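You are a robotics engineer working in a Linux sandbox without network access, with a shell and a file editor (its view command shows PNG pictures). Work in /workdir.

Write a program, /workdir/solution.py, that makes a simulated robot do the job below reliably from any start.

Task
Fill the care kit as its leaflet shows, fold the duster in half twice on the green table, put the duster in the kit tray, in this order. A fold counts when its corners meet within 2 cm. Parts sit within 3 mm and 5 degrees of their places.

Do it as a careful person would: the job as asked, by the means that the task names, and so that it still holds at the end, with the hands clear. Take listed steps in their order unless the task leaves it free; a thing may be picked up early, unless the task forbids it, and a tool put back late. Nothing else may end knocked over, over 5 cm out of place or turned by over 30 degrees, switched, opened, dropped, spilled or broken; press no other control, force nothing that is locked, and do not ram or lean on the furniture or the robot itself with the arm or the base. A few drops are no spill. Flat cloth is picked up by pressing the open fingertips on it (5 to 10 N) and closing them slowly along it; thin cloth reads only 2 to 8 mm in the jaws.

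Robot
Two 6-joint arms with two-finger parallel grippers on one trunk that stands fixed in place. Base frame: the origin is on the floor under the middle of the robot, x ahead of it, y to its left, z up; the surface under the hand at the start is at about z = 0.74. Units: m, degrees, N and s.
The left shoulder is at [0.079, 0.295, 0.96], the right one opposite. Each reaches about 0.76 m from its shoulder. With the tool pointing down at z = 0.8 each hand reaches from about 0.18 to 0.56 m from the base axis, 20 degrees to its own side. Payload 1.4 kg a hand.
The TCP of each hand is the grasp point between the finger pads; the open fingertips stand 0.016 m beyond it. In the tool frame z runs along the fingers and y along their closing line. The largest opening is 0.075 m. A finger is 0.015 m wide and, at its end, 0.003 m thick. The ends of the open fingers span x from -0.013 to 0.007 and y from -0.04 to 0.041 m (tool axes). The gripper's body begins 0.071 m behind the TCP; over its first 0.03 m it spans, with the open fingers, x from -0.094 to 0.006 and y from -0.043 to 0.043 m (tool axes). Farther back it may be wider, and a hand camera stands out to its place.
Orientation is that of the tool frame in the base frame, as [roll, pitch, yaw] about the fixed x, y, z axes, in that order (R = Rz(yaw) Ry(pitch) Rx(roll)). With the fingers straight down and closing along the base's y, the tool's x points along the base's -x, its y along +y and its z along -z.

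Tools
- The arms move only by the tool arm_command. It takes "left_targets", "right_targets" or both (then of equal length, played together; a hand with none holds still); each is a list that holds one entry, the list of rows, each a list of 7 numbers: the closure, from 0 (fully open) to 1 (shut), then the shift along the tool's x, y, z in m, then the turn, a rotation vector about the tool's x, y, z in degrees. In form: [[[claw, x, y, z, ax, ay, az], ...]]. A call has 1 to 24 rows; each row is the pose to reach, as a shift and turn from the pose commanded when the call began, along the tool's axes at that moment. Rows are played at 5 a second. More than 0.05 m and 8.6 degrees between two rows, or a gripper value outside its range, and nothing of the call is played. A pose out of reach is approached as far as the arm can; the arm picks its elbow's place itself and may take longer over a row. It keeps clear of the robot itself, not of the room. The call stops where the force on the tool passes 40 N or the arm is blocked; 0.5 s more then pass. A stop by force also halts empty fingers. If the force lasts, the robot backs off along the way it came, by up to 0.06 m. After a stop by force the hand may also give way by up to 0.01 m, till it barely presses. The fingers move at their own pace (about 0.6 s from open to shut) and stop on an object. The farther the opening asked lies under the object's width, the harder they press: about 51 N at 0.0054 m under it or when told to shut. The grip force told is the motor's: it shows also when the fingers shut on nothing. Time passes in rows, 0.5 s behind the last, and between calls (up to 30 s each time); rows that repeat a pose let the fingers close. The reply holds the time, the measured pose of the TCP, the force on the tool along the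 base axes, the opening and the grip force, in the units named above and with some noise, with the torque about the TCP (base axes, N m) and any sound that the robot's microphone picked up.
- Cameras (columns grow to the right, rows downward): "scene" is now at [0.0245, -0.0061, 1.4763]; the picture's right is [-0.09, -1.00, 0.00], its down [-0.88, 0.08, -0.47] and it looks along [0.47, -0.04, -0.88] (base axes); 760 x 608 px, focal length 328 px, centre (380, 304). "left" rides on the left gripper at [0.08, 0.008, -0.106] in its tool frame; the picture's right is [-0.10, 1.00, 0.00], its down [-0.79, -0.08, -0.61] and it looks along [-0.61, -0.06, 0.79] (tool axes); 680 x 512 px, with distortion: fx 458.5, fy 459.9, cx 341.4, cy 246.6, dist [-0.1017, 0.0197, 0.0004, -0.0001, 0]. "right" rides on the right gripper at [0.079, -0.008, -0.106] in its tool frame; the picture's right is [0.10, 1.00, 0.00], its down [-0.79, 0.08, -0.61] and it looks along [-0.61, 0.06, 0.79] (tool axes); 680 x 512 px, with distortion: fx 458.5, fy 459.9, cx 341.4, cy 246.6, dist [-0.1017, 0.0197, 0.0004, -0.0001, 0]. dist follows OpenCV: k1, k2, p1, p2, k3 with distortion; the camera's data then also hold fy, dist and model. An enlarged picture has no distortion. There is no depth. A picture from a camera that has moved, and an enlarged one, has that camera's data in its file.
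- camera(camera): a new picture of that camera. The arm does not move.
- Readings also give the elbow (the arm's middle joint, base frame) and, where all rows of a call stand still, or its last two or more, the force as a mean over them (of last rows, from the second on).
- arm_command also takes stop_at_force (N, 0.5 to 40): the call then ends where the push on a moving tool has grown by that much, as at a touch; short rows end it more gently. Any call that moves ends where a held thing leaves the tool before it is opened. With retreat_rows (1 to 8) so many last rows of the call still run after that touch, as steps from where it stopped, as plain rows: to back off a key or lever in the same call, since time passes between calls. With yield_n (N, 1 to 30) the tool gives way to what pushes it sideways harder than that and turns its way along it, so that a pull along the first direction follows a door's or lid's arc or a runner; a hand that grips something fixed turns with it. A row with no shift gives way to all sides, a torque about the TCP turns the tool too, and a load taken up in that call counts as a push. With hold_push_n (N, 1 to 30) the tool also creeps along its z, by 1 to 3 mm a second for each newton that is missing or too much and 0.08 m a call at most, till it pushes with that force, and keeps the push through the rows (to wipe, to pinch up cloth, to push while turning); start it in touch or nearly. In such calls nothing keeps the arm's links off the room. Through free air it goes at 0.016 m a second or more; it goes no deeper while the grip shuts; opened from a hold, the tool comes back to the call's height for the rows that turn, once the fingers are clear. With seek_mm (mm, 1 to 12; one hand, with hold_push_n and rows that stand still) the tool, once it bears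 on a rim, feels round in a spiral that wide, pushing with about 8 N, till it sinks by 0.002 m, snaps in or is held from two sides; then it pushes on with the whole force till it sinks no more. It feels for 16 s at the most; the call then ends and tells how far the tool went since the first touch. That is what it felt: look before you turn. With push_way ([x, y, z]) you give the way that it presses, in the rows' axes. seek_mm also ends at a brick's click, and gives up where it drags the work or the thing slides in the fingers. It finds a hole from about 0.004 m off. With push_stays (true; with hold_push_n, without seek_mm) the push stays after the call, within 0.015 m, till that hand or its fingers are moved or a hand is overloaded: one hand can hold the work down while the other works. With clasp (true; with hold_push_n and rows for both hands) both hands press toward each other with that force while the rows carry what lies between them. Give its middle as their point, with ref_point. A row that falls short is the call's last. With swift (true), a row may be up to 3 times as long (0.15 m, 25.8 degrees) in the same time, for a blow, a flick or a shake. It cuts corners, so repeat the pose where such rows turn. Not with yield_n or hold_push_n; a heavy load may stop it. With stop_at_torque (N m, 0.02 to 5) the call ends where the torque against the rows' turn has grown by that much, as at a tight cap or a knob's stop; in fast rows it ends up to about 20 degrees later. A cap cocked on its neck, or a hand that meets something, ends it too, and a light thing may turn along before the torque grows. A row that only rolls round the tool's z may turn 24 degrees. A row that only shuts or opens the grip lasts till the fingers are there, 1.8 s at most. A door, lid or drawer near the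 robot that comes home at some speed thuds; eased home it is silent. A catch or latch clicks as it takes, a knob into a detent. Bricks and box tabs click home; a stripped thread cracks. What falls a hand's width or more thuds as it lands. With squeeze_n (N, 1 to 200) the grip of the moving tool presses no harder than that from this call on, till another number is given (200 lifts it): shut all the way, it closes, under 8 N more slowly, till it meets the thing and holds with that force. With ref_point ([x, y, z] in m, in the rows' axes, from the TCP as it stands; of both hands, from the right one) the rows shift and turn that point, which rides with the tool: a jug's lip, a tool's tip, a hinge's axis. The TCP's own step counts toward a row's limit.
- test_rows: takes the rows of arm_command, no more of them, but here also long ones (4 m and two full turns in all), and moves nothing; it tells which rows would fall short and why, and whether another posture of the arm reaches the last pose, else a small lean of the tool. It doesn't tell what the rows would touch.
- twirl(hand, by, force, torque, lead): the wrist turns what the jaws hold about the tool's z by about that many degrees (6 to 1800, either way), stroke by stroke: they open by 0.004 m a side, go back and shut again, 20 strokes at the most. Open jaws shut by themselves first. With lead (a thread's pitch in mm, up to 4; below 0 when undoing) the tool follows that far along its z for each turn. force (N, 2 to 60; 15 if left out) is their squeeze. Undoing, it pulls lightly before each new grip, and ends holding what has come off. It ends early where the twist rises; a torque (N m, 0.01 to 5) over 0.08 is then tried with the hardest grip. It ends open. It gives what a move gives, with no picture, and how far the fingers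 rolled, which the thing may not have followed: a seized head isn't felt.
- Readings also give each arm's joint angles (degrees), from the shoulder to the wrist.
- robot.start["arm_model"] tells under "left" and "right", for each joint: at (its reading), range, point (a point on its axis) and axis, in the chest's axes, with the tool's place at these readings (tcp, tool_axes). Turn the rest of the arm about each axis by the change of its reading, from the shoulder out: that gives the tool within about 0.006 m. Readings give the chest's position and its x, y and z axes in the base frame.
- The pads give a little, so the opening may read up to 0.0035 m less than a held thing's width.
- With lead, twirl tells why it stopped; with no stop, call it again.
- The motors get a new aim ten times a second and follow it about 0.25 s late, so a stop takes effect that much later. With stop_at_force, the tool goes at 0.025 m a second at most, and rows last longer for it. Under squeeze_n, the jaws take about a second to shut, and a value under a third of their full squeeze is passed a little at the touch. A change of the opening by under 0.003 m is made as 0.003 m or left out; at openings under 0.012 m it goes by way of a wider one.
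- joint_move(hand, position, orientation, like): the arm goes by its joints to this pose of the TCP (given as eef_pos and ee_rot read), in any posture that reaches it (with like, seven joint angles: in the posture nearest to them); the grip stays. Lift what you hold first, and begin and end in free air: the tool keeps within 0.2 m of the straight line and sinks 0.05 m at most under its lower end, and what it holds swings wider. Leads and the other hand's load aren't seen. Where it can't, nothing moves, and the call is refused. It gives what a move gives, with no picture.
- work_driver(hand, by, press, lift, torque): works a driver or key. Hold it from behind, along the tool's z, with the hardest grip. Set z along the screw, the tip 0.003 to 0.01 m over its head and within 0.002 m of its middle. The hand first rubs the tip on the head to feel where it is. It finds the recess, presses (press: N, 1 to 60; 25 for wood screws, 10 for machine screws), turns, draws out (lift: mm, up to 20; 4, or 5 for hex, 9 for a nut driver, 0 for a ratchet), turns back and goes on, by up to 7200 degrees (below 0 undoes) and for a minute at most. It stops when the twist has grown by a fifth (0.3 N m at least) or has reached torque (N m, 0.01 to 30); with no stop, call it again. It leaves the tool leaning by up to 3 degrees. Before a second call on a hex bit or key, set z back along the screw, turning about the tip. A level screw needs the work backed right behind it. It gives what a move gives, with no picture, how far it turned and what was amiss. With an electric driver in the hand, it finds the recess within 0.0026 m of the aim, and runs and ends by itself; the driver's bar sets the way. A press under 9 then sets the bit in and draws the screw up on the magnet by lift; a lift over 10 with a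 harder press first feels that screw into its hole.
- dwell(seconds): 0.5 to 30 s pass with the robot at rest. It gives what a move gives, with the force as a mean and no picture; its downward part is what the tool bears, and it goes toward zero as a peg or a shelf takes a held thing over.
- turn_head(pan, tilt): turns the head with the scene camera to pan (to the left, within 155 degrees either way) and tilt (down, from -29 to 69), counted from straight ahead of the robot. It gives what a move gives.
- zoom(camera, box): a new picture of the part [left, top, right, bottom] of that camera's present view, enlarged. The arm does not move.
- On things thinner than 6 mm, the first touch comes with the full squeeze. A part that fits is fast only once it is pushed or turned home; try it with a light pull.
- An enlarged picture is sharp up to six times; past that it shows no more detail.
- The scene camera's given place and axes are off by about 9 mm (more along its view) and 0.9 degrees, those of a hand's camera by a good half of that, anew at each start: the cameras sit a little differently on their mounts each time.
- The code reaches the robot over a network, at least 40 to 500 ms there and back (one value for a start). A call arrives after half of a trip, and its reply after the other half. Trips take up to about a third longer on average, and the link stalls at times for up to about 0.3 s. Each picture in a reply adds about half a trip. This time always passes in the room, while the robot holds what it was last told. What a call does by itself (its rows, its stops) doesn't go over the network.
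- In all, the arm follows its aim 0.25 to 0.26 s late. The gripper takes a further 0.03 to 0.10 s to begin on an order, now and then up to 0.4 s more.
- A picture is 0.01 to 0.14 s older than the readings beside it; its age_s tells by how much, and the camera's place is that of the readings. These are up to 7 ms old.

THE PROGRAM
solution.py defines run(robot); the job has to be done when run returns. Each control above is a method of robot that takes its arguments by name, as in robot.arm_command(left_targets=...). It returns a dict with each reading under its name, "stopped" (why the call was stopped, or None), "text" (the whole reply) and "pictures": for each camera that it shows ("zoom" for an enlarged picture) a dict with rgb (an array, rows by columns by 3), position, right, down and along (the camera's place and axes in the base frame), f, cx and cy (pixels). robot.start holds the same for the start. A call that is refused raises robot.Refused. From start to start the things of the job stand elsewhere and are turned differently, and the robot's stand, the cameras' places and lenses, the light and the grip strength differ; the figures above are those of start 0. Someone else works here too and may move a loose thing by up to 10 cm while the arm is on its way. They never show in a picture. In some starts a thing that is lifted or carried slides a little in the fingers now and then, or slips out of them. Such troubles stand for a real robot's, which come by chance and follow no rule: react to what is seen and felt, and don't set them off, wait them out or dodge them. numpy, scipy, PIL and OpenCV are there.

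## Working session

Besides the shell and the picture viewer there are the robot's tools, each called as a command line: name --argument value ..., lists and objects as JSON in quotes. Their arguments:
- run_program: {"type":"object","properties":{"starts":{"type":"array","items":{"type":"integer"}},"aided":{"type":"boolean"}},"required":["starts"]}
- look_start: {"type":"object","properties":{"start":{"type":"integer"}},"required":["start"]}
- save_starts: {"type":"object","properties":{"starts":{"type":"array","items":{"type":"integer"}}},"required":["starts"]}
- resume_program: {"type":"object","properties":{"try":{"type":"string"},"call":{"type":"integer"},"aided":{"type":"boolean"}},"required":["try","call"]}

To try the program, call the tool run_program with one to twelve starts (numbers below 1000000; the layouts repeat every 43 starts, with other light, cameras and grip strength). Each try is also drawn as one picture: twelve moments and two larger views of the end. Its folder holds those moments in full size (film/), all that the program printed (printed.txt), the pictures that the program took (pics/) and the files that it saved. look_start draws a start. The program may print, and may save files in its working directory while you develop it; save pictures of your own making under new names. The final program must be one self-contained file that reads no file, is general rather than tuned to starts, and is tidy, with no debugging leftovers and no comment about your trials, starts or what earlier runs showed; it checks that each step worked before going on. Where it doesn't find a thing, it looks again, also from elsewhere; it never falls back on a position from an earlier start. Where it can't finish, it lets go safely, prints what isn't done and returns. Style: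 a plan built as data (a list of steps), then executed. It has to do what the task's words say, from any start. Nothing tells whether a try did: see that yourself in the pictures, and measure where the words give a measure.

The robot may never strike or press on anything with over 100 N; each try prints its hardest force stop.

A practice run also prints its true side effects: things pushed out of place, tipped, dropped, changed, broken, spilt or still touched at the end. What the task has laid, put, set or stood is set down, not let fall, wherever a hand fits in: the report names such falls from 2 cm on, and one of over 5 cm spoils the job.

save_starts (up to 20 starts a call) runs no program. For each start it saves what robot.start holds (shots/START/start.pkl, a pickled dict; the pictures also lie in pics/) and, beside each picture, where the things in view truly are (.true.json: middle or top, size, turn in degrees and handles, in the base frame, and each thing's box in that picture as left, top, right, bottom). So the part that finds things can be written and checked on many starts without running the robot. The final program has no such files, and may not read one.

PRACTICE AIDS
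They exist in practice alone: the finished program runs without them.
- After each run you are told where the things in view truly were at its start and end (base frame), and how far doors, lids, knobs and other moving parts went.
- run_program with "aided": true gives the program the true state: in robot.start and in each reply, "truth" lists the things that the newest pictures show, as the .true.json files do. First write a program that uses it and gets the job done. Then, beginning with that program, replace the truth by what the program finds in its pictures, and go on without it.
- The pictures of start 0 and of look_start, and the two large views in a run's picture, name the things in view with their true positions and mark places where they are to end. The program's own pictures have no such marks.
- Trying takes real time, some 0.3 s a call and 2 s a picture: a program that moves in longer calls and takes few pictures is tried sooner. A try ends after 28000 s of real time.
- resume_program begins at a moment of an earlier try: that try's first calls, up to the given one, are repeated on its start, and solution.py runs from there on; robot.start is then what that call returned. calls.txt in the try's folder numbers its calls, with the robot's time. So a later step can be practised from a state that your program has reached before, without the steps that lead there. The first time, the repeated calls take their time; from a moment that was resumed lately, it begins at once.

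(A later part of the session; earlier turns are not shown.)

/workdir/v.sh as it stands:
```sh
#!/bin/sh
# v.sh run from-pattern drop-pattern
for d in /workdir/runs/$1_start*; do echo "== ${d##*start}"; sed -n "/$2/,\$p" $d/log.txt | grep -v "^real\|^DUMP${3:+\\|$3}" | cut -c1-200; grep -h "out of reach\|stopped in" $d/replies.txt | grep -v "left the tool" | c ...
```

run_program --starts '[0,8,10,14,28,29]' --aided true

```text
start 0: the program ran to its end; ended at 178 s after 99 calls; force stops 0; side effects: none; picture: runs/056_start0/film.png
truly, at the start (base frame, m): polish tin middle [0.356, 0.335, 0.755], turned 120.0 degrees; oil bottle middle [0.445, 0.283, 0.779], turned 68.0 degrees; buffing brush middle [0.637, 0.288, 0.759], turned 42.0 degrees; filler stick middle [0.701, 0.227, 0.765], turned -64.0 degrees; filler stick middle [0.264, 0.264, 0.765], turned -78.0 degrees; duster middle [0.423, 0.032, 0.74], its own corners [[0.253, 0.196, 0.741], [0.262, -0.128, 0.741], [0.585, -0.125, 0.741], [0.576, 0.198, 0.741]], 100% lying open; green table top [0.535, -0.02, 0.74], turned -90.0 degrees; kit tray top [0.389, -0.286, 0.745], turned -90.0 degrees; kit tray middle [0.43, -0.286, 0.753], turned -90.0 degrees
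truly, at the end (base frame, m): polish tin middle [0.356, 0.335, 0.755], turned 120.0 degrees; oil bottle middle [0.445, 0.283, 0.779], turned 68.0 degrees; buffing brush middle [0.637, 0.288, 0.759], turned 42.0 degrees; filler stick middle [0.701, 0.227, 0.765], turned -64.0 degrees; filler stick middle [0.264, 0.264, 0.765], turned -78.0 degrees; duster middle [0.4, -0.018, 0.747], its own corners [[0.307, -0.108, 0.741], [0.478, 0.06, 0.741], [0.485, 0.059, 0.742], [0.491, 0.051, 0.756]], 30% lying open; green table top [0.535, -0.02, 0.74], turned -90.0 degrees; kit tray top [0.389, -0.286, 0.745], turned -90.0 degrees

start 8: the program ran to its end; ended at 207 s after 99 calls; force stops 0; side effects: none; picture: runs/056_start8/film.png
truly, at the start (base frame, m): polish tin middle [0.301, 0.248, 0.755], turned 179.0 degrees; oil bottle middle [0.621, 0.328, 0.779], turned 78.0 degrees; buffing brush middle [0.386, 0.275, 0.759], turned 40.0 degrees; filler stick middle [0.478, 0.333, 0.765], turned -32.0 degrees; filler stick middle [0.456, 0.285, 0.765], turned -167.0 degrees; duster middle [0.434, 0.024, 0.74], its own corners [[0.269, 0.193, 0.741], [0.268, -0.131, 0.741], [0.591, -0.137, 0.741], [0.592, 0.186, 0.741]], 100% lying open; green table top [0.535, -0.02, 0.74], turned -90.0 degrees; kit tray top [0.389, -0.286, 0.745], turned -90.0 degrees; kit tray middle [0.43, -0.286, 0.753], turned -90.0 degrees
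truly, at the end (base frame, m): polish tin middle [0.301, 0.248, 0.755], turned 179.0 degrees; oil bottle middle [0.621, 0.328, 0.779], turned 78.0 degrees; buffing brush middle [0.386, 0.275, 0.759], turned 40.0 degrees; filler stick middle [0.478, 0.333, 0.765], turned -32.0 degrees; filler stick middle [0.456, 0.285, 0.765], turned -167.0 degrees; duster middle [0.405, -0.015, 0.747], its own corners [[0.309, -0.082, 0.741], [0.474, 0.066, 0.741], [0.479, 0.066, 0.742], [0.483, 0.052, 0.776]], 27% lying open; green table top [0.535, -0.02, 0.74], turned -90.0 degrees; kit tray top [0.389, -0.286, 0.745], turned -90.0 degrees

start 10: the program ran to its end; ended at 174 s after 97 calls; force stops 0; side effects: none; picture: runs/056_start10/film.png
truly, at the start (base frame, m): polish tin middle [0.428, 0.342, 0.755], turned -80.0 degrees; oil bottle middle [0.648, 0.422, 0.779], turned -50.0 degrees; buffing brush middle [0.514, 0.308, 0.759], turned -131.0 degrees; filler stick middle [0.561, 0.388, 0.765], turned 73.0 degrees; filler stick middle [0.338, 0.396, 0.765], turned 82.0 degrees; duster middle [0.489, 0.084, 0.74], its own corners [[0.312, 0.242, 0.741], [0.333, -0.081, 0.741], [0.655, -0.067, 0.741], [0.635, 0.256, 0.741]], 100% lying open; green table top [0.585, 0.03, 0.74], turned -90.0 degrees; kit tray top [0.439, -0.236, 0.745], turned -90.0 degrees; kit tray middle [0.48, -0.236, 0.753], turned -90.0 degrees
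truly, at the end (base frame, m): polish tin middle [0.428, 0.342, 0.755], turned -80.0 degrees; oil bottle middle [0.648, 0.422, 0.779], turned -50.0 degrees; buffing brush middle [0.514, 0.308, 0.759], turned -131.0 degrees; filler stick middle [0.561, 0.388, 0.765], turned 73.0 degrees; filler stick middle [0.338, 0.396, 0.765], turned 82.0 degrees; duster middle [0.395, 0.022, 0.752], its own corners [[0.323, -0.057, 0.741], [0.465, 0.112, 0.741], [0.455, 0.114, 0.742], [0.344, 0.03, 0.789]], 27% lying open; green table top [0.585, 0.03, 0.74], turned -90.0 degrees; kit tray top [0.439, -0.236, 0.745], turned -90.0 degrees

start 14: the program ran to its end; ended at 177 s after 93 calls; force stops 0; side effects: none; picture: runs/056_start14/film.png
truly, at the start (base frame, m): polish tin middle [0.423, 0.418, 0.755], turned 28.0 degrees; oil bottle middle [0.679, 0.383, 0.779], turned -144.0 degrees; buffing brush middle [0.544, 0.39, 0.759], turned 39.0 degrees; filler stick middle [0.738, 0.304, 0.765], turned 170.0 degrees; filler stick middle [0.523, 0.318, 0.765], turned 159.0 degrees; duster middle [0.537, 0.109, 0.74], its own corners [[0.358, 0.264, 0.741], [0.383, -0.058, 0.741], [0.705, -0.04, 0.741], [0.68, 0.282, 0.741]], 100% lying open; green table top [0.635, 0.03, 0.74], turned -90.0 degrees; kit tray top [0.489, -0.236, 0.745], turned -90.0 degrees; kit tray middle [0.53, -0.236, 0.753], turned -90.0 degrees
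truly, at the end (base frame, m): polish tin middle [0.423, 0.418, 0.755], turned 28.0 degrees; oil bottle middle [0.679, 0.383, 0.779], turned -144.0 degrees; buffing brush middle [0.544, 0.39, 0.759], turned 39.0 degrees; filler stick middle [0.738, 0.304, 0.765], turned 170.0 degrees; filler stick middle [0.523, 0.318, 0.765], turned 159.0 degrees; duster middle [0.452, 0.036, 0.747], its own corners [[0.422, 0.048, 0.744], [0.504, 0.111, 0.741], [0.507, 0.113, 0.742], [0.488, 0.129, 0.777]], 24% lying open; green table top [0.635, 0.03, 0.74], turned -90.0 degrees; kit tray top [0.489, -0.236, 0.745], turned -90.0 degrees

start 28: the program ran to its end; ended at 182 s after 95 calls; force stops 0; side effects: none; picture: runs/056_start28/film.png
truly, at the start (base frame, m): polish tin middle [0.632, 0.287, 0.755], turned 166.0 degrees; oil bottle middle [0.336, 0.251, 0.779], turned -75.0 degrees; buffing brush middle [0.282, 0.401, 0.759], turned -177.0 degrees; filler stick middle [0.551, 0.331, 0.765], turned 133.0 degrees; filler stick middle [0.334, 0.373, 0.765], turned -18.0 degrees; duster middle [0.435, 0.049, 0.74], its own corners [[0.238, 0.181, 0.741], [0.303, -0.136, 0.741], [0.621, -0.077, 0.741], [0.556, 0.239, 0.741]], 100% lying open; green table top [0.535, -0.02, 0.74], turned -90.0 degrees; kit tray top [0.389, -0.286, 0.745], turned -90.0 degrees; kit tray middle [0.43, -0.286, 0.753], turned -90.0 degrees
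truly, at the end (base frame, m): polish tin middle [0.632, 0.287, 0.755], turned 166.0 degrees; oil bottle middle [0.336, 0.251, 0.779], turned -75.0 degrees; buffing brush middle [0.282, 0.401, 0.759], turned -177.0 degrees; filler stick middle [0.551, 0.331, 0.765], turned 133.0 degrees; filler stick middle [0.334, 0.373, 0.765], turned -18.0 degrees; duster middle [0.394, -0.018, 0.747], its own corners [[0.302, -0.093, 0.741], [0.457, 0.065, 0.741], [0.466, 0.066, 0.742], [0.469, 0.056, 0.777]], 28% lying open; green table top [0.535, -0.02, 0.74], turned -90.0 degrees; kit tray top [0.389, -0.286, 0.745], turned -90.0 degrees

start 29: the program ran to its end; ended at 188 s after 97 calls; force stops 0; side effects: none; picture: runs/056_start29/film.png
truly, at the start (base frame, m): polish tin middle [0.556, 0.252, 0.755], turned -106.0 degrees; oil bottle middle [0.402, 0.236, 0.779], turned -160.0 degrees; buffing brush middle [0.468, 0.302, 0.759], turned -52.0 degrees; filler stick middle [0.468, 0.389, 0.765], turned -61.0 degrees; filler stick middle [0.609, 0.331, 0.765], turned 7.0 degrees; duster middle [0.549, 0.019, 0.74], its own corners [[0.373, 0.178, 0.741], [0.391, -0.145, 0.741], [0.714, -0.133, 0.741], [0.696, 0.189, 0.741]], 100% lying open; green table top [0.635, -0.02, 0.74], turned -90.0 degrees; kit tray top [0.489, -0.286, 0.745], turned -90.0 degrees; kit tray middle [0.53, -0.286, 0.753], turned -90.0 degrees
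truly, at the end (base frame, m): polish tin middle [0.556, 0.252, 0.755], turned -106.0 degrees; oil bottle middle [0.402, 0.236, 0.779], turned -160.0 degrees; buffing brush middle [0.468, 0.302, 0.759], turned -52.0 degrees; filler stick middle [0.468, 0.389, 0.765], turned -61.0 degrees; filler stick middle [0.609, 0.331, 0.765], turned 7.0 degrees; duster middle [0.444, -0.036, 0.748], its own corners [[0.335, -0.091, 0.741], [0.517, 0.055, 0.741], [0.516, 0.056, 0.742], [0.408, -0.052, 0.771]], 29% lying open; green table top [0.635, -0.02, 0.74], turned -90.0 degrees; kit tray top [0.489, -0.286, 0.745], turned -90.0 degrees
```

```bash
cd /workdir && ./v.sh 056 VAR
```

```text
== 0
VAR {'G': {'h0': 0, 'h1': 0}}
 arch ['[0,-1,1]'] None
 room 18 None
  arched [[9,4],[8,4],[-17,12],[-16,11]] top 21
  in [[10,0],[12,-2],[-17,13],[-17,12]] [-1,-1,0] None
  trace 31.3 [[-9,-10],[-7,-10],[-23,17],[-22,16]] z [7,7] None
  trace 11.8 [[-14,-18],[-15,-15],[-25,19],[-23,17]] z [9,16] None
  trace 4.2 [[-13,-15],[-16,-15],[-25,19],[-23,17]] z [1,14] None
  clamped [[-13,-13],[-15,-15],[-25,18],[-23,17]] corner-tip [[-21,22,-8],[-18,16,12]] 1.8 51
  closed corner from left tip -0.8 -133.6
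 nip ['[0,0,4]'] ['[0,2,0]'] ['[3,5,-1]'] [(4.0, 19)] None
  both [[-13,-13],[-15,-16],[-28,7],[-25,5]]
  half 55.2 skew -26.0
  dragged far [5,0] at 462.9 held [[-37,-172,-133],[-12,4,24]]
  plan [(54, -4, 8), (56, 0, 13), (60, 30, 11), (43, -26, -20), (55, -3, 2), (52, -19, -15), (46, -26, -23)]
  laid top 42 S 244.9 [[-128,-120,-11],[44,48,-11],[50,48,-10],[34,24,30]]
  swept top 39 S 243.3 [[-125,-122,-10],[42,47,-10],[49,48,-9],[33,27,28]]
  open top 36 S 244.1 [[-128,-124,-8],[40,47,-9],[47,46,-7],[41,32,24]]
  END top 36 S 244.1 [[-131,-126,-4],[37,45,-4],[44,44,-3],[50,36,11]]
== 10
VAR {'G': {'h0': 15, 'h1': 25}}
 arch ['[0,0,-1]'] None
 room 18 None
  arched [[10,4],[9,4],[-17,11],[-17,11]] top 21
  in [[11,2],[16,1],[-17,11],[-17,11]] [-1,0,1] None
  trace 32.9 [[-5,-4],[-8,-25],[-17,11],[-17,11]] z [1,2] None
  trace 9.2 [[-5,-4],[-10,-30],[-17,11],[-17,11]] z [1,3] None
  clamped [[-5,-3],[-10,-30],[-17,11],[-17,11]] corner-tip [[-18,32,-8],[-20,0,-7]] 0.0 44
  closed corner from left tip -6.6 -127.0
 nip ['[1,0,4]'] ['[0,1,1]'] ['[4,8,1]'] [(1.9, 58)] None
  both [[-22,-14],[-31,-27],[-23,4],[-32,6]]
  half 50.4 skew -20.3
  dragged far [-11,4] at 459.5 held [[-18,-165,-143],[-33,-106,-102]]
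  plan [(53, 25, 7), (52, 15, 12), (56, 10, 11), (43, -24, -19), (55, 3, 0), (52, -15, -17), (46, -23, -25)]
  laid top 51 S 220.7 [[-74,-107,-13],[67,63,-13],[57,65,-12],[-50,-22,37]]
  swept top 49 S 220.7 [[-73,-107,-12],[68,63,-12],[58,65,-11],[-53,-20,36]]
  open top 49 S 220.7 [[-73,-107,-12],[68,63,-12],[58,65,-11],[-53,-20,36]]
  END top 49 S 220.7 [[-73,-107,-12],[68,63,-12],[58,65,-11],[-53,-20,36]]
== 14
VAR {'G': {'h0': 20, 'h1': 35, 'th': 65, 'w': 0.056}, 'sweep': 0}
 arch ['[0,0,-2]'] None
 room 13 None
  arched [[6,4],[6,4],[-13,11],[-15,11]] top 25
  in [[6,0],[4,-1],[-14,12],[-15,11]] [-1,1,-2] None
  trace 23.1 [[-9,-7],[-18,-13],[-13,12],[-16,12]] z [1,11] None
  trace 7.7 [[-9,-7],[-16,-16],[-13,12],[-16,12]] z [1,21] None
  clamped [[-10,-7],[-15,-20],[-14,12],[-16,12]] corner-tip [[-20,33,-8],[-23,13,21]] 1.6 57
  closed corner from left tip -6.2 -126.0
 nip ['[1,0,5]'] ['[1,1,-1]'] ['[3,5,-1]'] [(2.1, 56)] None
  both [[-26,-33],[-15,-21],[-21,4],[-23,5]]
  half 51.2 skew -19.8
  dragged far [3,2] at 483.3 held [[-18,-70,-67],[-4,17,30]]
  plan [(52, 30, 9), (51, 15, 14), (56, 10, 11), (43, -24, -13), (55, 1, 0), (52, -16, -17), (46, -24, -19)]
  laid top 54 S 124.6 [[-62,-57,-11],[17,19,-14],[21,21,-13],[25,18,39]]
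  open top 54 S 112.2 [[-59,-52,-11],[23,15,-14],[26,17,-13],[10,21,39]]
  END top 37 S 109.6 [[-58,-52,-7],[24,11,-10],[27,13,-9],[8,29,26]]
== 28
VAR {'G': {'h0': 10, 'h1': 10, 'D': 0.09, 'th': 68, 'w': 0.065, 'depth': 0.03}}
 arch ['[0,-1,1]'] None
 room 12 None
  arched [[16,7],[15,7],[-16,10],[-16,10]] top 25
  in [[19,6],[16,6],[-17,11],[-17,11]] [0,0,0] None
  trace 32.3 [[-11,-14],[-11,-13],[-31,21],[-27,21]] z [1,2] None
  trace 5.3 [[-11,-15],[-13,-15],[-30,20],[-26,20]] z [1,14] None
  clamped [[-15,-13],[-11,-17],[-30,20],[-26,20]] corner-tip [[-25,26,-7],[-16,17,16]] 1.7 60
  closed corner from left tip 1.9 -129.2
 nip ['[2,0,5]'] ['[1,1,0]'] ['[2,4,0]'] [(4.1, 8)] None
  both [[-17,-15],[-10,-17],[-31,7],[-27,4]]
  half 53.4 skew -26.8
  dragged far [10,0] at 463.2 held [[-18,-160,-149],[-14,12,22]]
  plan [(53, 8, 8), (54, 6, 13), (59, 34, 11), (43, -27, -22), (55, -6, 3), (52, -21, -14), (46, -28, -22)]
  laid top 46 S 226.4 [[-120,-111,-11],[36,42,-11],[45,43,-11],[40,25,34]]
  swept top 43 S 227.0 [[-118,-114,-10],[34,45,-10],[44,45,-10],[40,25,32]]
  open top 37 S 229.1 [[-122,-116,-9],[33,41,-10],[43,42,-9],[46,32,27]]
  END top 37 S 228.4 [[-122,-116,-9],[34,41,-9],[43,42,-8],[46,32,27]]
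== 29
VAR {'G': {'h0': 10, 'h1': 30, 'both': True, 'D': 0.065}}
 arch ['[0,-1,-1]', '[-1,-3,-1]'] None
 room 18 None
  arched [[4,-4],[4,-3],[-15,3],[-17,2]] top 22
  in [[2,-5],[1,-4],[-15,3],[-17,2]] [0,-1,0] None
  trace 18.6 [[-15,-14],[-18,-14],[-15,3],[-19,3]] z [1,2] None
  trace -0.7 [[-15,-14],[-18,-14],[-15,3],[-19,3]] z [1,2] None
  clamped [[-15,-14],[-18,-14],[-15,3],[-19,3]] corner-tip [[-19,22,-8],[-19,15,-7]] 0.0 41
  closed corner from left tip 12.0 -133.2
 nip ['[0,1,5]'] ['[0,0,-1]'] ['[1,3,-1]'] [(1.8, 56)] None
  both [[-19,-16],[-20,-24],[-18,-2],[-22,-3]]
  half 56.0 skew -36.7
  dragged far [0,1] at 507.8 held [[-38,-171,-159],[-23,-126,-86]]
  plan [(52, 28, 8), (51, 16, 13), (56, 10, 11), (38, -14, -11), (55, -3, 2), (52, -19, -15), (46, -27, -20)]
  laid top 38 S 232.5 [[-107,-84,-8],[72,64,-8],[71,65,-7],[-36,-45,22]]
  swept top 43 S 233.3 [[-108,-84,-8],[72,64,-8],[71,65,-7],[-35,-44,22]]
  open top 43 S 233.3 [[-108,-84,-8],[72,64,-8],[71,65,-7],[-35,-44,22]]
  END top 43 S 233.3 [[-108,-84,-8],[72,64,-8],[71,65,-7],[-35,-44,22]]
== 8
VAR {'G': {'h0': 0, 'h1': 10, 'both': True, 'th': 55, 'w': 0.045}, 'sweep': 0}
 arch ['[1,7,1]', '[0,-1,-1]'] None
 room 24 None
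  arched [[10,6],[9,6],[-16,7],[-14,6]] top 21
  in [[11,4],[15,2],[-16,8],[-16,7]] [-2,0,1] None
  trace 34.2 [[-12,-11],[-15,-25],[-25,15],[-23,14]] z [9,8] None
  trace 4.0 [[-15,-17],[-19,-21],[-26,16],[-23,14]] z [4,16] None
  trace 0.7 [[-12,-16],[-18,-22],[-26,16],[-23,14]] z [2,16] None
  clamped [[-12,-12],[-16,-23],[-26,16],[-22,15]] corner-tip [[-17,24,-7],[-15,8,10]] 1.5 58
  closed corner from left tip 3.3 -133.9
 nip ['[0,0,4]'] ['[1,2,0]'] ['[2,4,0]'] [(3.9, 8)] None
  both [[-12,-12],[-17,-22],[-28,4],[-26,3]]
  half 56.2 skew -29.4
  dragged far [6,0] at 466.2 held [[-26,-162,-149],[-10,4,19]]
  plan [(53, 7, 8), (54, 5, 13), (62, 34, 11), (43, -28, -22), (55, -6, 3), (52, -21, -14), (46, -28, -22)]
  laid top 41 S 223.8 [[-122,-106,-10],[40,42,-10],[46,42,-9],[35,22,30]]
  open top 38 S 225.4 [[-127,-107,-10],[39,40,-10],[44,40,-9],[44,26,27]]
  END top 36 S 225.4 [[-128,-107,-9],[38,40,-9],[43,40,-8],[47,26,26]]
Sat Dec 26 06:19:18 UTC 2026
```

```bash
cd /workdir && ls && wc -l src/*.py dev/y*.py dev/devx.py
```

```text
__pycache__
dev
lg.sh
mk.sh
pics
q.sh
runs
shots
solution.py
src
start0
summ.py
v.sh
w.sh
     9 src/a_head.py
   116 src/b_geom.py
   121 src/c_view.py
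   152 src/d_things.py
   268 src/e_arm.py
    87 src/g_cell.py
     4 dev/y1.py
   124 dev/ya.py
    69 dev/yb.py
    37 dev/yc.py
    73 dev/yd.py
    57 dev/ye.py
    59 dev/yf.py
    85 dev/yg.py
    20 dev/yh.py
    33 dev/yi.py
    29 dev/yj.py
    40 dev/yk.py
    47 dev/yl.py
    33 dev/ym.py
    68 dev/yn.py
    37 dev/yo.py
    50 dev/yp.py
    52 dev/devx.py
  1670 total
```

```bash
cd /workdir && cat src/a_head.py src/b_geom.py src/c_view.py
```

```text
"""Fill the care kit as its leaflet shows, fold the duster twice and lay it in the kit tray."""
import re
from collections import namedtuple

import cv2
import numpy as np
from scipy import ndimage
from scipy.spatial.transform import Rotation

# ---------------------------------------------------------------- geometry

UP = np.array([0.0, 0.0, 1.0])
TABLE_Z = 0.74


def unit(v):
    v = np.asarray(v, float)
    return v / np.maximum(np.linalg.norm(v, axis=-1, keepdims=True), 1e-12)


def norm(v):
    return np.linalg.norm(v, axis=-1)


def at_height(p, z):
    return np.array([p[0], p[1], z])


def flat(v):
    return at_height(v, 0.0)


def bearing(v):
    return np.degrees(np.arctan2(v[1], v[0]))


def turned(rotvec):
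    return cv2.Rodrigues(np.asarray(rotvec, float))[0]


def about_z(degrees):
    return turned(UP * np.radians(degrees))


def rotvec_of(matrix):
    return Rotation.from_matrix(matrix).as_rotvec()


def segment(a, b, n):
    """Points along a straight edge, with their tangents."""
    a, b = np.asarray(a, float), np.asarray(b, float)
    return a + (b - a) * (np.arange(n)[:, None] + 0.5) / n, np.tile(unit(b - a), (n, 1))


def arc(centre, radius, n, start=0.0, end=2 * np.pi, axes=np.eye(3)):
    """Points along a circular edge, with their tangents."""
    a = (start + (np.arange(n) + 0.5) / n * (end - start))[:, None]
    return (centre + radius * (np.cos(a) * axes[0] + np.sin(a) * axes[1]),
            np.cos(a) * axes[1] - np.sin(a) * axes[0])


def joined(edges):
    return np.vstack([e[0] for e in edges]), np.vstack([e[1] for e in edges])


def slopes(function, x, steps):
    """How a function changes along each of the steps, as columns."""
    value = function(x)
    return np.stack([(function(x + step * 1e-3) - value) / 1e-3 for step in steps], 1)


def solve(residuals, x, mean, spread, scale, rounds=4):
    """Robust Gauss-Newton fit of x under a Gaussian prior, given as deviations or as a covariance.

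    Returns x and its covariance.
    """
    root = np.diag(spread) if np.ndim(spread) == 1 else np.linalg.cholesky(spread)
    x, firmness = np.array(x, float), np.eye(len(x))
    for _ in range(rounds):
        r = residuals(x)
        if not len(r):
            break
        jacobian = slopes(residuals, x, root.T)
        weighted = jacobian.T / (scale ** 2 + r ** 2)
        firmness = weighted @ jacobian + np.eye(len(x))
        x -= root @ np.linalg.solve(firmness, weighted @ r + np.linalg.solve(root, x - mean))
    return x, root @ np.linalg.solve(firmness, root.T)


class Pose(namedtuple("Pose", "at axes")):
    """A place and an attitude; the columns of `axes` are the frame's x, y and z."""

    def shifted(self, by):
        return Pose(self.at + by, self.axes)

    def raised_to(self, z):
        return Pose(at_height(self.at, max(z, self.at[2])), self.axes)

    def outward(self, points):
        return self.at + np.asarray(points) @ self.axes.T

    def inward(self, points):
        return (np.asarray(points) - self.at) @ self.axes

    def turned_about(self, point, turn):
        return Pose(point + turn @ (self.at - point), turn @ self.axes)

    def toward(self, other, share):
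        return Pose(self.at + (other.at - self.at) * share,
                    self.axes @ turned(rotvec_of(self.axes.T @ other.axes) * share))

    def gap(self, other):
        """The shift and the rotation vector that lead to the other pose, in this one's axes."""
        return np.r_[self.inward(other.at), rotvec_of(self.axes.T @ other.axes)]


def attitude(heading, lean):
    """The tool pointing down, its tip leaning toward the heading, its closing line level."""
    return about_z(heading) @ turned([0.0, np.radians(180 - lean), 0.0])


def placing(tool_point, at, axes):
    """The pose that brings a point of the tool to a place."""
    return Pose(at - axes @ tool_point, axes)

# ---------------------------------------------------------------- pictures

class View:
    """A picture and its camera. The columns of `axes` are right, down and along.

    `tones` holds log brightness and the log ratios of red and of blue to green, less the colour cast.
    """

    def __init__(self, picture, cast=(0.0, 0.0)):
        self.rgb = np.asarray(picture["rgb"], np.float32)
        self.eye = np.array(picture["position"], float)
        self.axes = Rotation.from_matrix(np.array([picture[k] for k in ("right", "down", "along")]).T).as_matrix()
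        self.focal = np.array([picture["f"], picture.get("fy", picture["f"])])
        self.centre = np.array([picture["cx"], picture["cy"]]) - 0.5
        self.lens = np.array(picture.get("dist", (0.0, 0.0)), float)[:2]
        self.size = np.array(self.rgb.shape[1::-1])
        self.smooth = cv2.GaussianBlur(self.rgb, (0, 0), 0.9)
        red, green, blue = np.log(cv2.GaussianBlur(self.rgb, (0, 0), 1.2) + 8).transpose(2, 0, 1)
        self.tones = np.dstack([green, red - green - cast[0], blue - green - cast[1]]).astype(np.float32)

    def placed(self, eye, axes):
        view = object.__new__(View)
        view.__dict__.update(self.__dict__, eye=eye, axes=axes)
        return view

    def nudged(self, x):
        """The same picture, its camera shifted and turned along its own axes."""
        return self.placed(self.eye + self.axes @ x[:3], self.axes @ turned(x[3:6]))

    def bend(self, n):
        r2 = np.minimum((n * n).sum(-1, keepdims=True), 2.0)
        return 1 + self.lens[0] * r2 + self.lens[1] * r2 * r2

    def project(self, points):
        v = (np.asarray(points) - self.eye) @ self.axes
        n = v[..., :2] / np.maximum(v[..., 2:], 1e-3)
        return n * self.bend(n) * self.focal + self.centre

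    def ray(self, pixels):
        n = seen = (np.asarray(pixels, float) - self.centre) / self.focal
        for _ in range(6):
            n = seen / self.bend(n)
        return np.concatenate([n, np.ones_like(n[..., :1])], -1) @ self.axes.T

    def on_plane(self, pixels, z):
        ray = self.ray(pixels)
        return self.eye + ray * (z - self.eye[2]) / np.minimum(ray[..., 2:], -1e-3)

    def shows(self, pixels, margin=2):
        return ((pixels >= margin) & (pixels < self.size - 1 - margin)).all(-1)

    def pixels_per_mm(self, point):
        return self.focal[0] * 1e-3 / ((point - self.eye) @ self.axes[:, 2])

    def normals(self, points, tangents):
        """Where edge points appear, and the direction across the edge there."""
        pixels = self.project(points)
        along = unit(self.project(points + tangents * 1e-4) - pixels)
        return pixels, np.stack([-along[:, 1], along[:, 0]], 1)


def sample(image, pixels):
    """The image's values at a two-dimensional array of pixels."""
    pixels = np.clip(pixels, -1, 4000).astype(np.float32)
    parts = [cv2.remap(image, pixels[i:i + 30000], None, cv2.INTER_LINEAR, borderMode=cv2.BORDER_REPLICATE)
             for i in range(0, len(pixels), 30000)]
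    return np.concatenate(parts).reshape(*pixels.shape[:2], -1)


def largest_patch(mask):
    count, labels, stats, _ = cv2.connectedComponentsWithStats(mask.astype(np.uint8))
    return labels == 1 + stats[1:, cv2.CC_STAT_AREA].argmax() if count > 1 else np.zeros(mask.shape, bool)


def border(mask):
    """The pixels round a mask's largest patch, in order."""
    contours = cv2.findContours(mask.astype(np.uint8), cv2.RETR_EXTERNAL, cv2.CHAIN_APPROX_NONE)[0]
    return max(contours, key=cv2.contourArea)[:, 0].astype(float) if contours else np.zeros((0, 2))


Edges = namedtuple("Edges", "index pixels normals")


def find_edges(view, points, tangents, reach, image=None, free=None):
    """For each point of a model edge, the strongest edge in the picture within `reach` pixels across it."""
    image = view.smooth if image is None else image
    pixels, normals = view.normals(points, tangents)
    offsets = np.arange(-reach - 0.5, reach + 0.6, 0.5)
    profile = sample(image, pixels[:, None] + normals[:, None] * offsets[:, None])
    slope = norm(profile[:, 2:] - profile[:, :-2])
    peak = np.clip(slope.argmax(1), 1, slope.shape[1] - 2)
    before, top, after = (slope[np.arange(len(peak)), peak + k] for k in (-1, 0, 1))
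    offset = offsets[peak + 1] + 0.25 * (before - after) / np.minimum(before - 2 * top + after, -1e-6)
    good = (top >= before) & (top >= after) & (top > 1.5) & view.shows(pixels, reach + 1)
    if free is not None:
        good &= sample(free, pixels[:, None])[:, 0, 0] > 0.5
    return Edges(np.flatnonzero(good), (pixels + normals * offset[:, None])[good], normals[good])


def misfit(view, points, edges):
    """How many pixels the model's points lie off the edges found for them."""
    return ((view.project(points[edges.index]) - edges.pixels) * edges.normals).sum(1)


def best_shift(view, points, tangents, reach, image=None, free=None):
    """The shift in pixels that lays a model's edges best on the picture's."""
    image = view.smooth if image is None else image
    pixels, normals = view.normals(points, tangents)
    step = max(1.5, reach / 25)
    image = cv2.GaussianBlur(image, (0, 0), step / 1.5)
    steps = np.arange(-reach, reach + 0.1, step)
    shifts = np.stack(np.meshgrid(steps, steps), -1).reshape(-1, 1, 2)
    at = pixels + shifts
    across = norm(sample(image, at + normals * step) - sample(image, at - normals * step))
    along = norm(sample(image, at + normals[:, ::-1] * (step, -step)) - sample(image, at - normals[:, ::-1] * (step, -step)))
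    worth = (across - along) / (across + along + 12) * view.shows(at)
    if free is not None:
        worth *= sample(free, at)[..., 0]
    return shifts[worth.sum(1).argmax(), 0]
```

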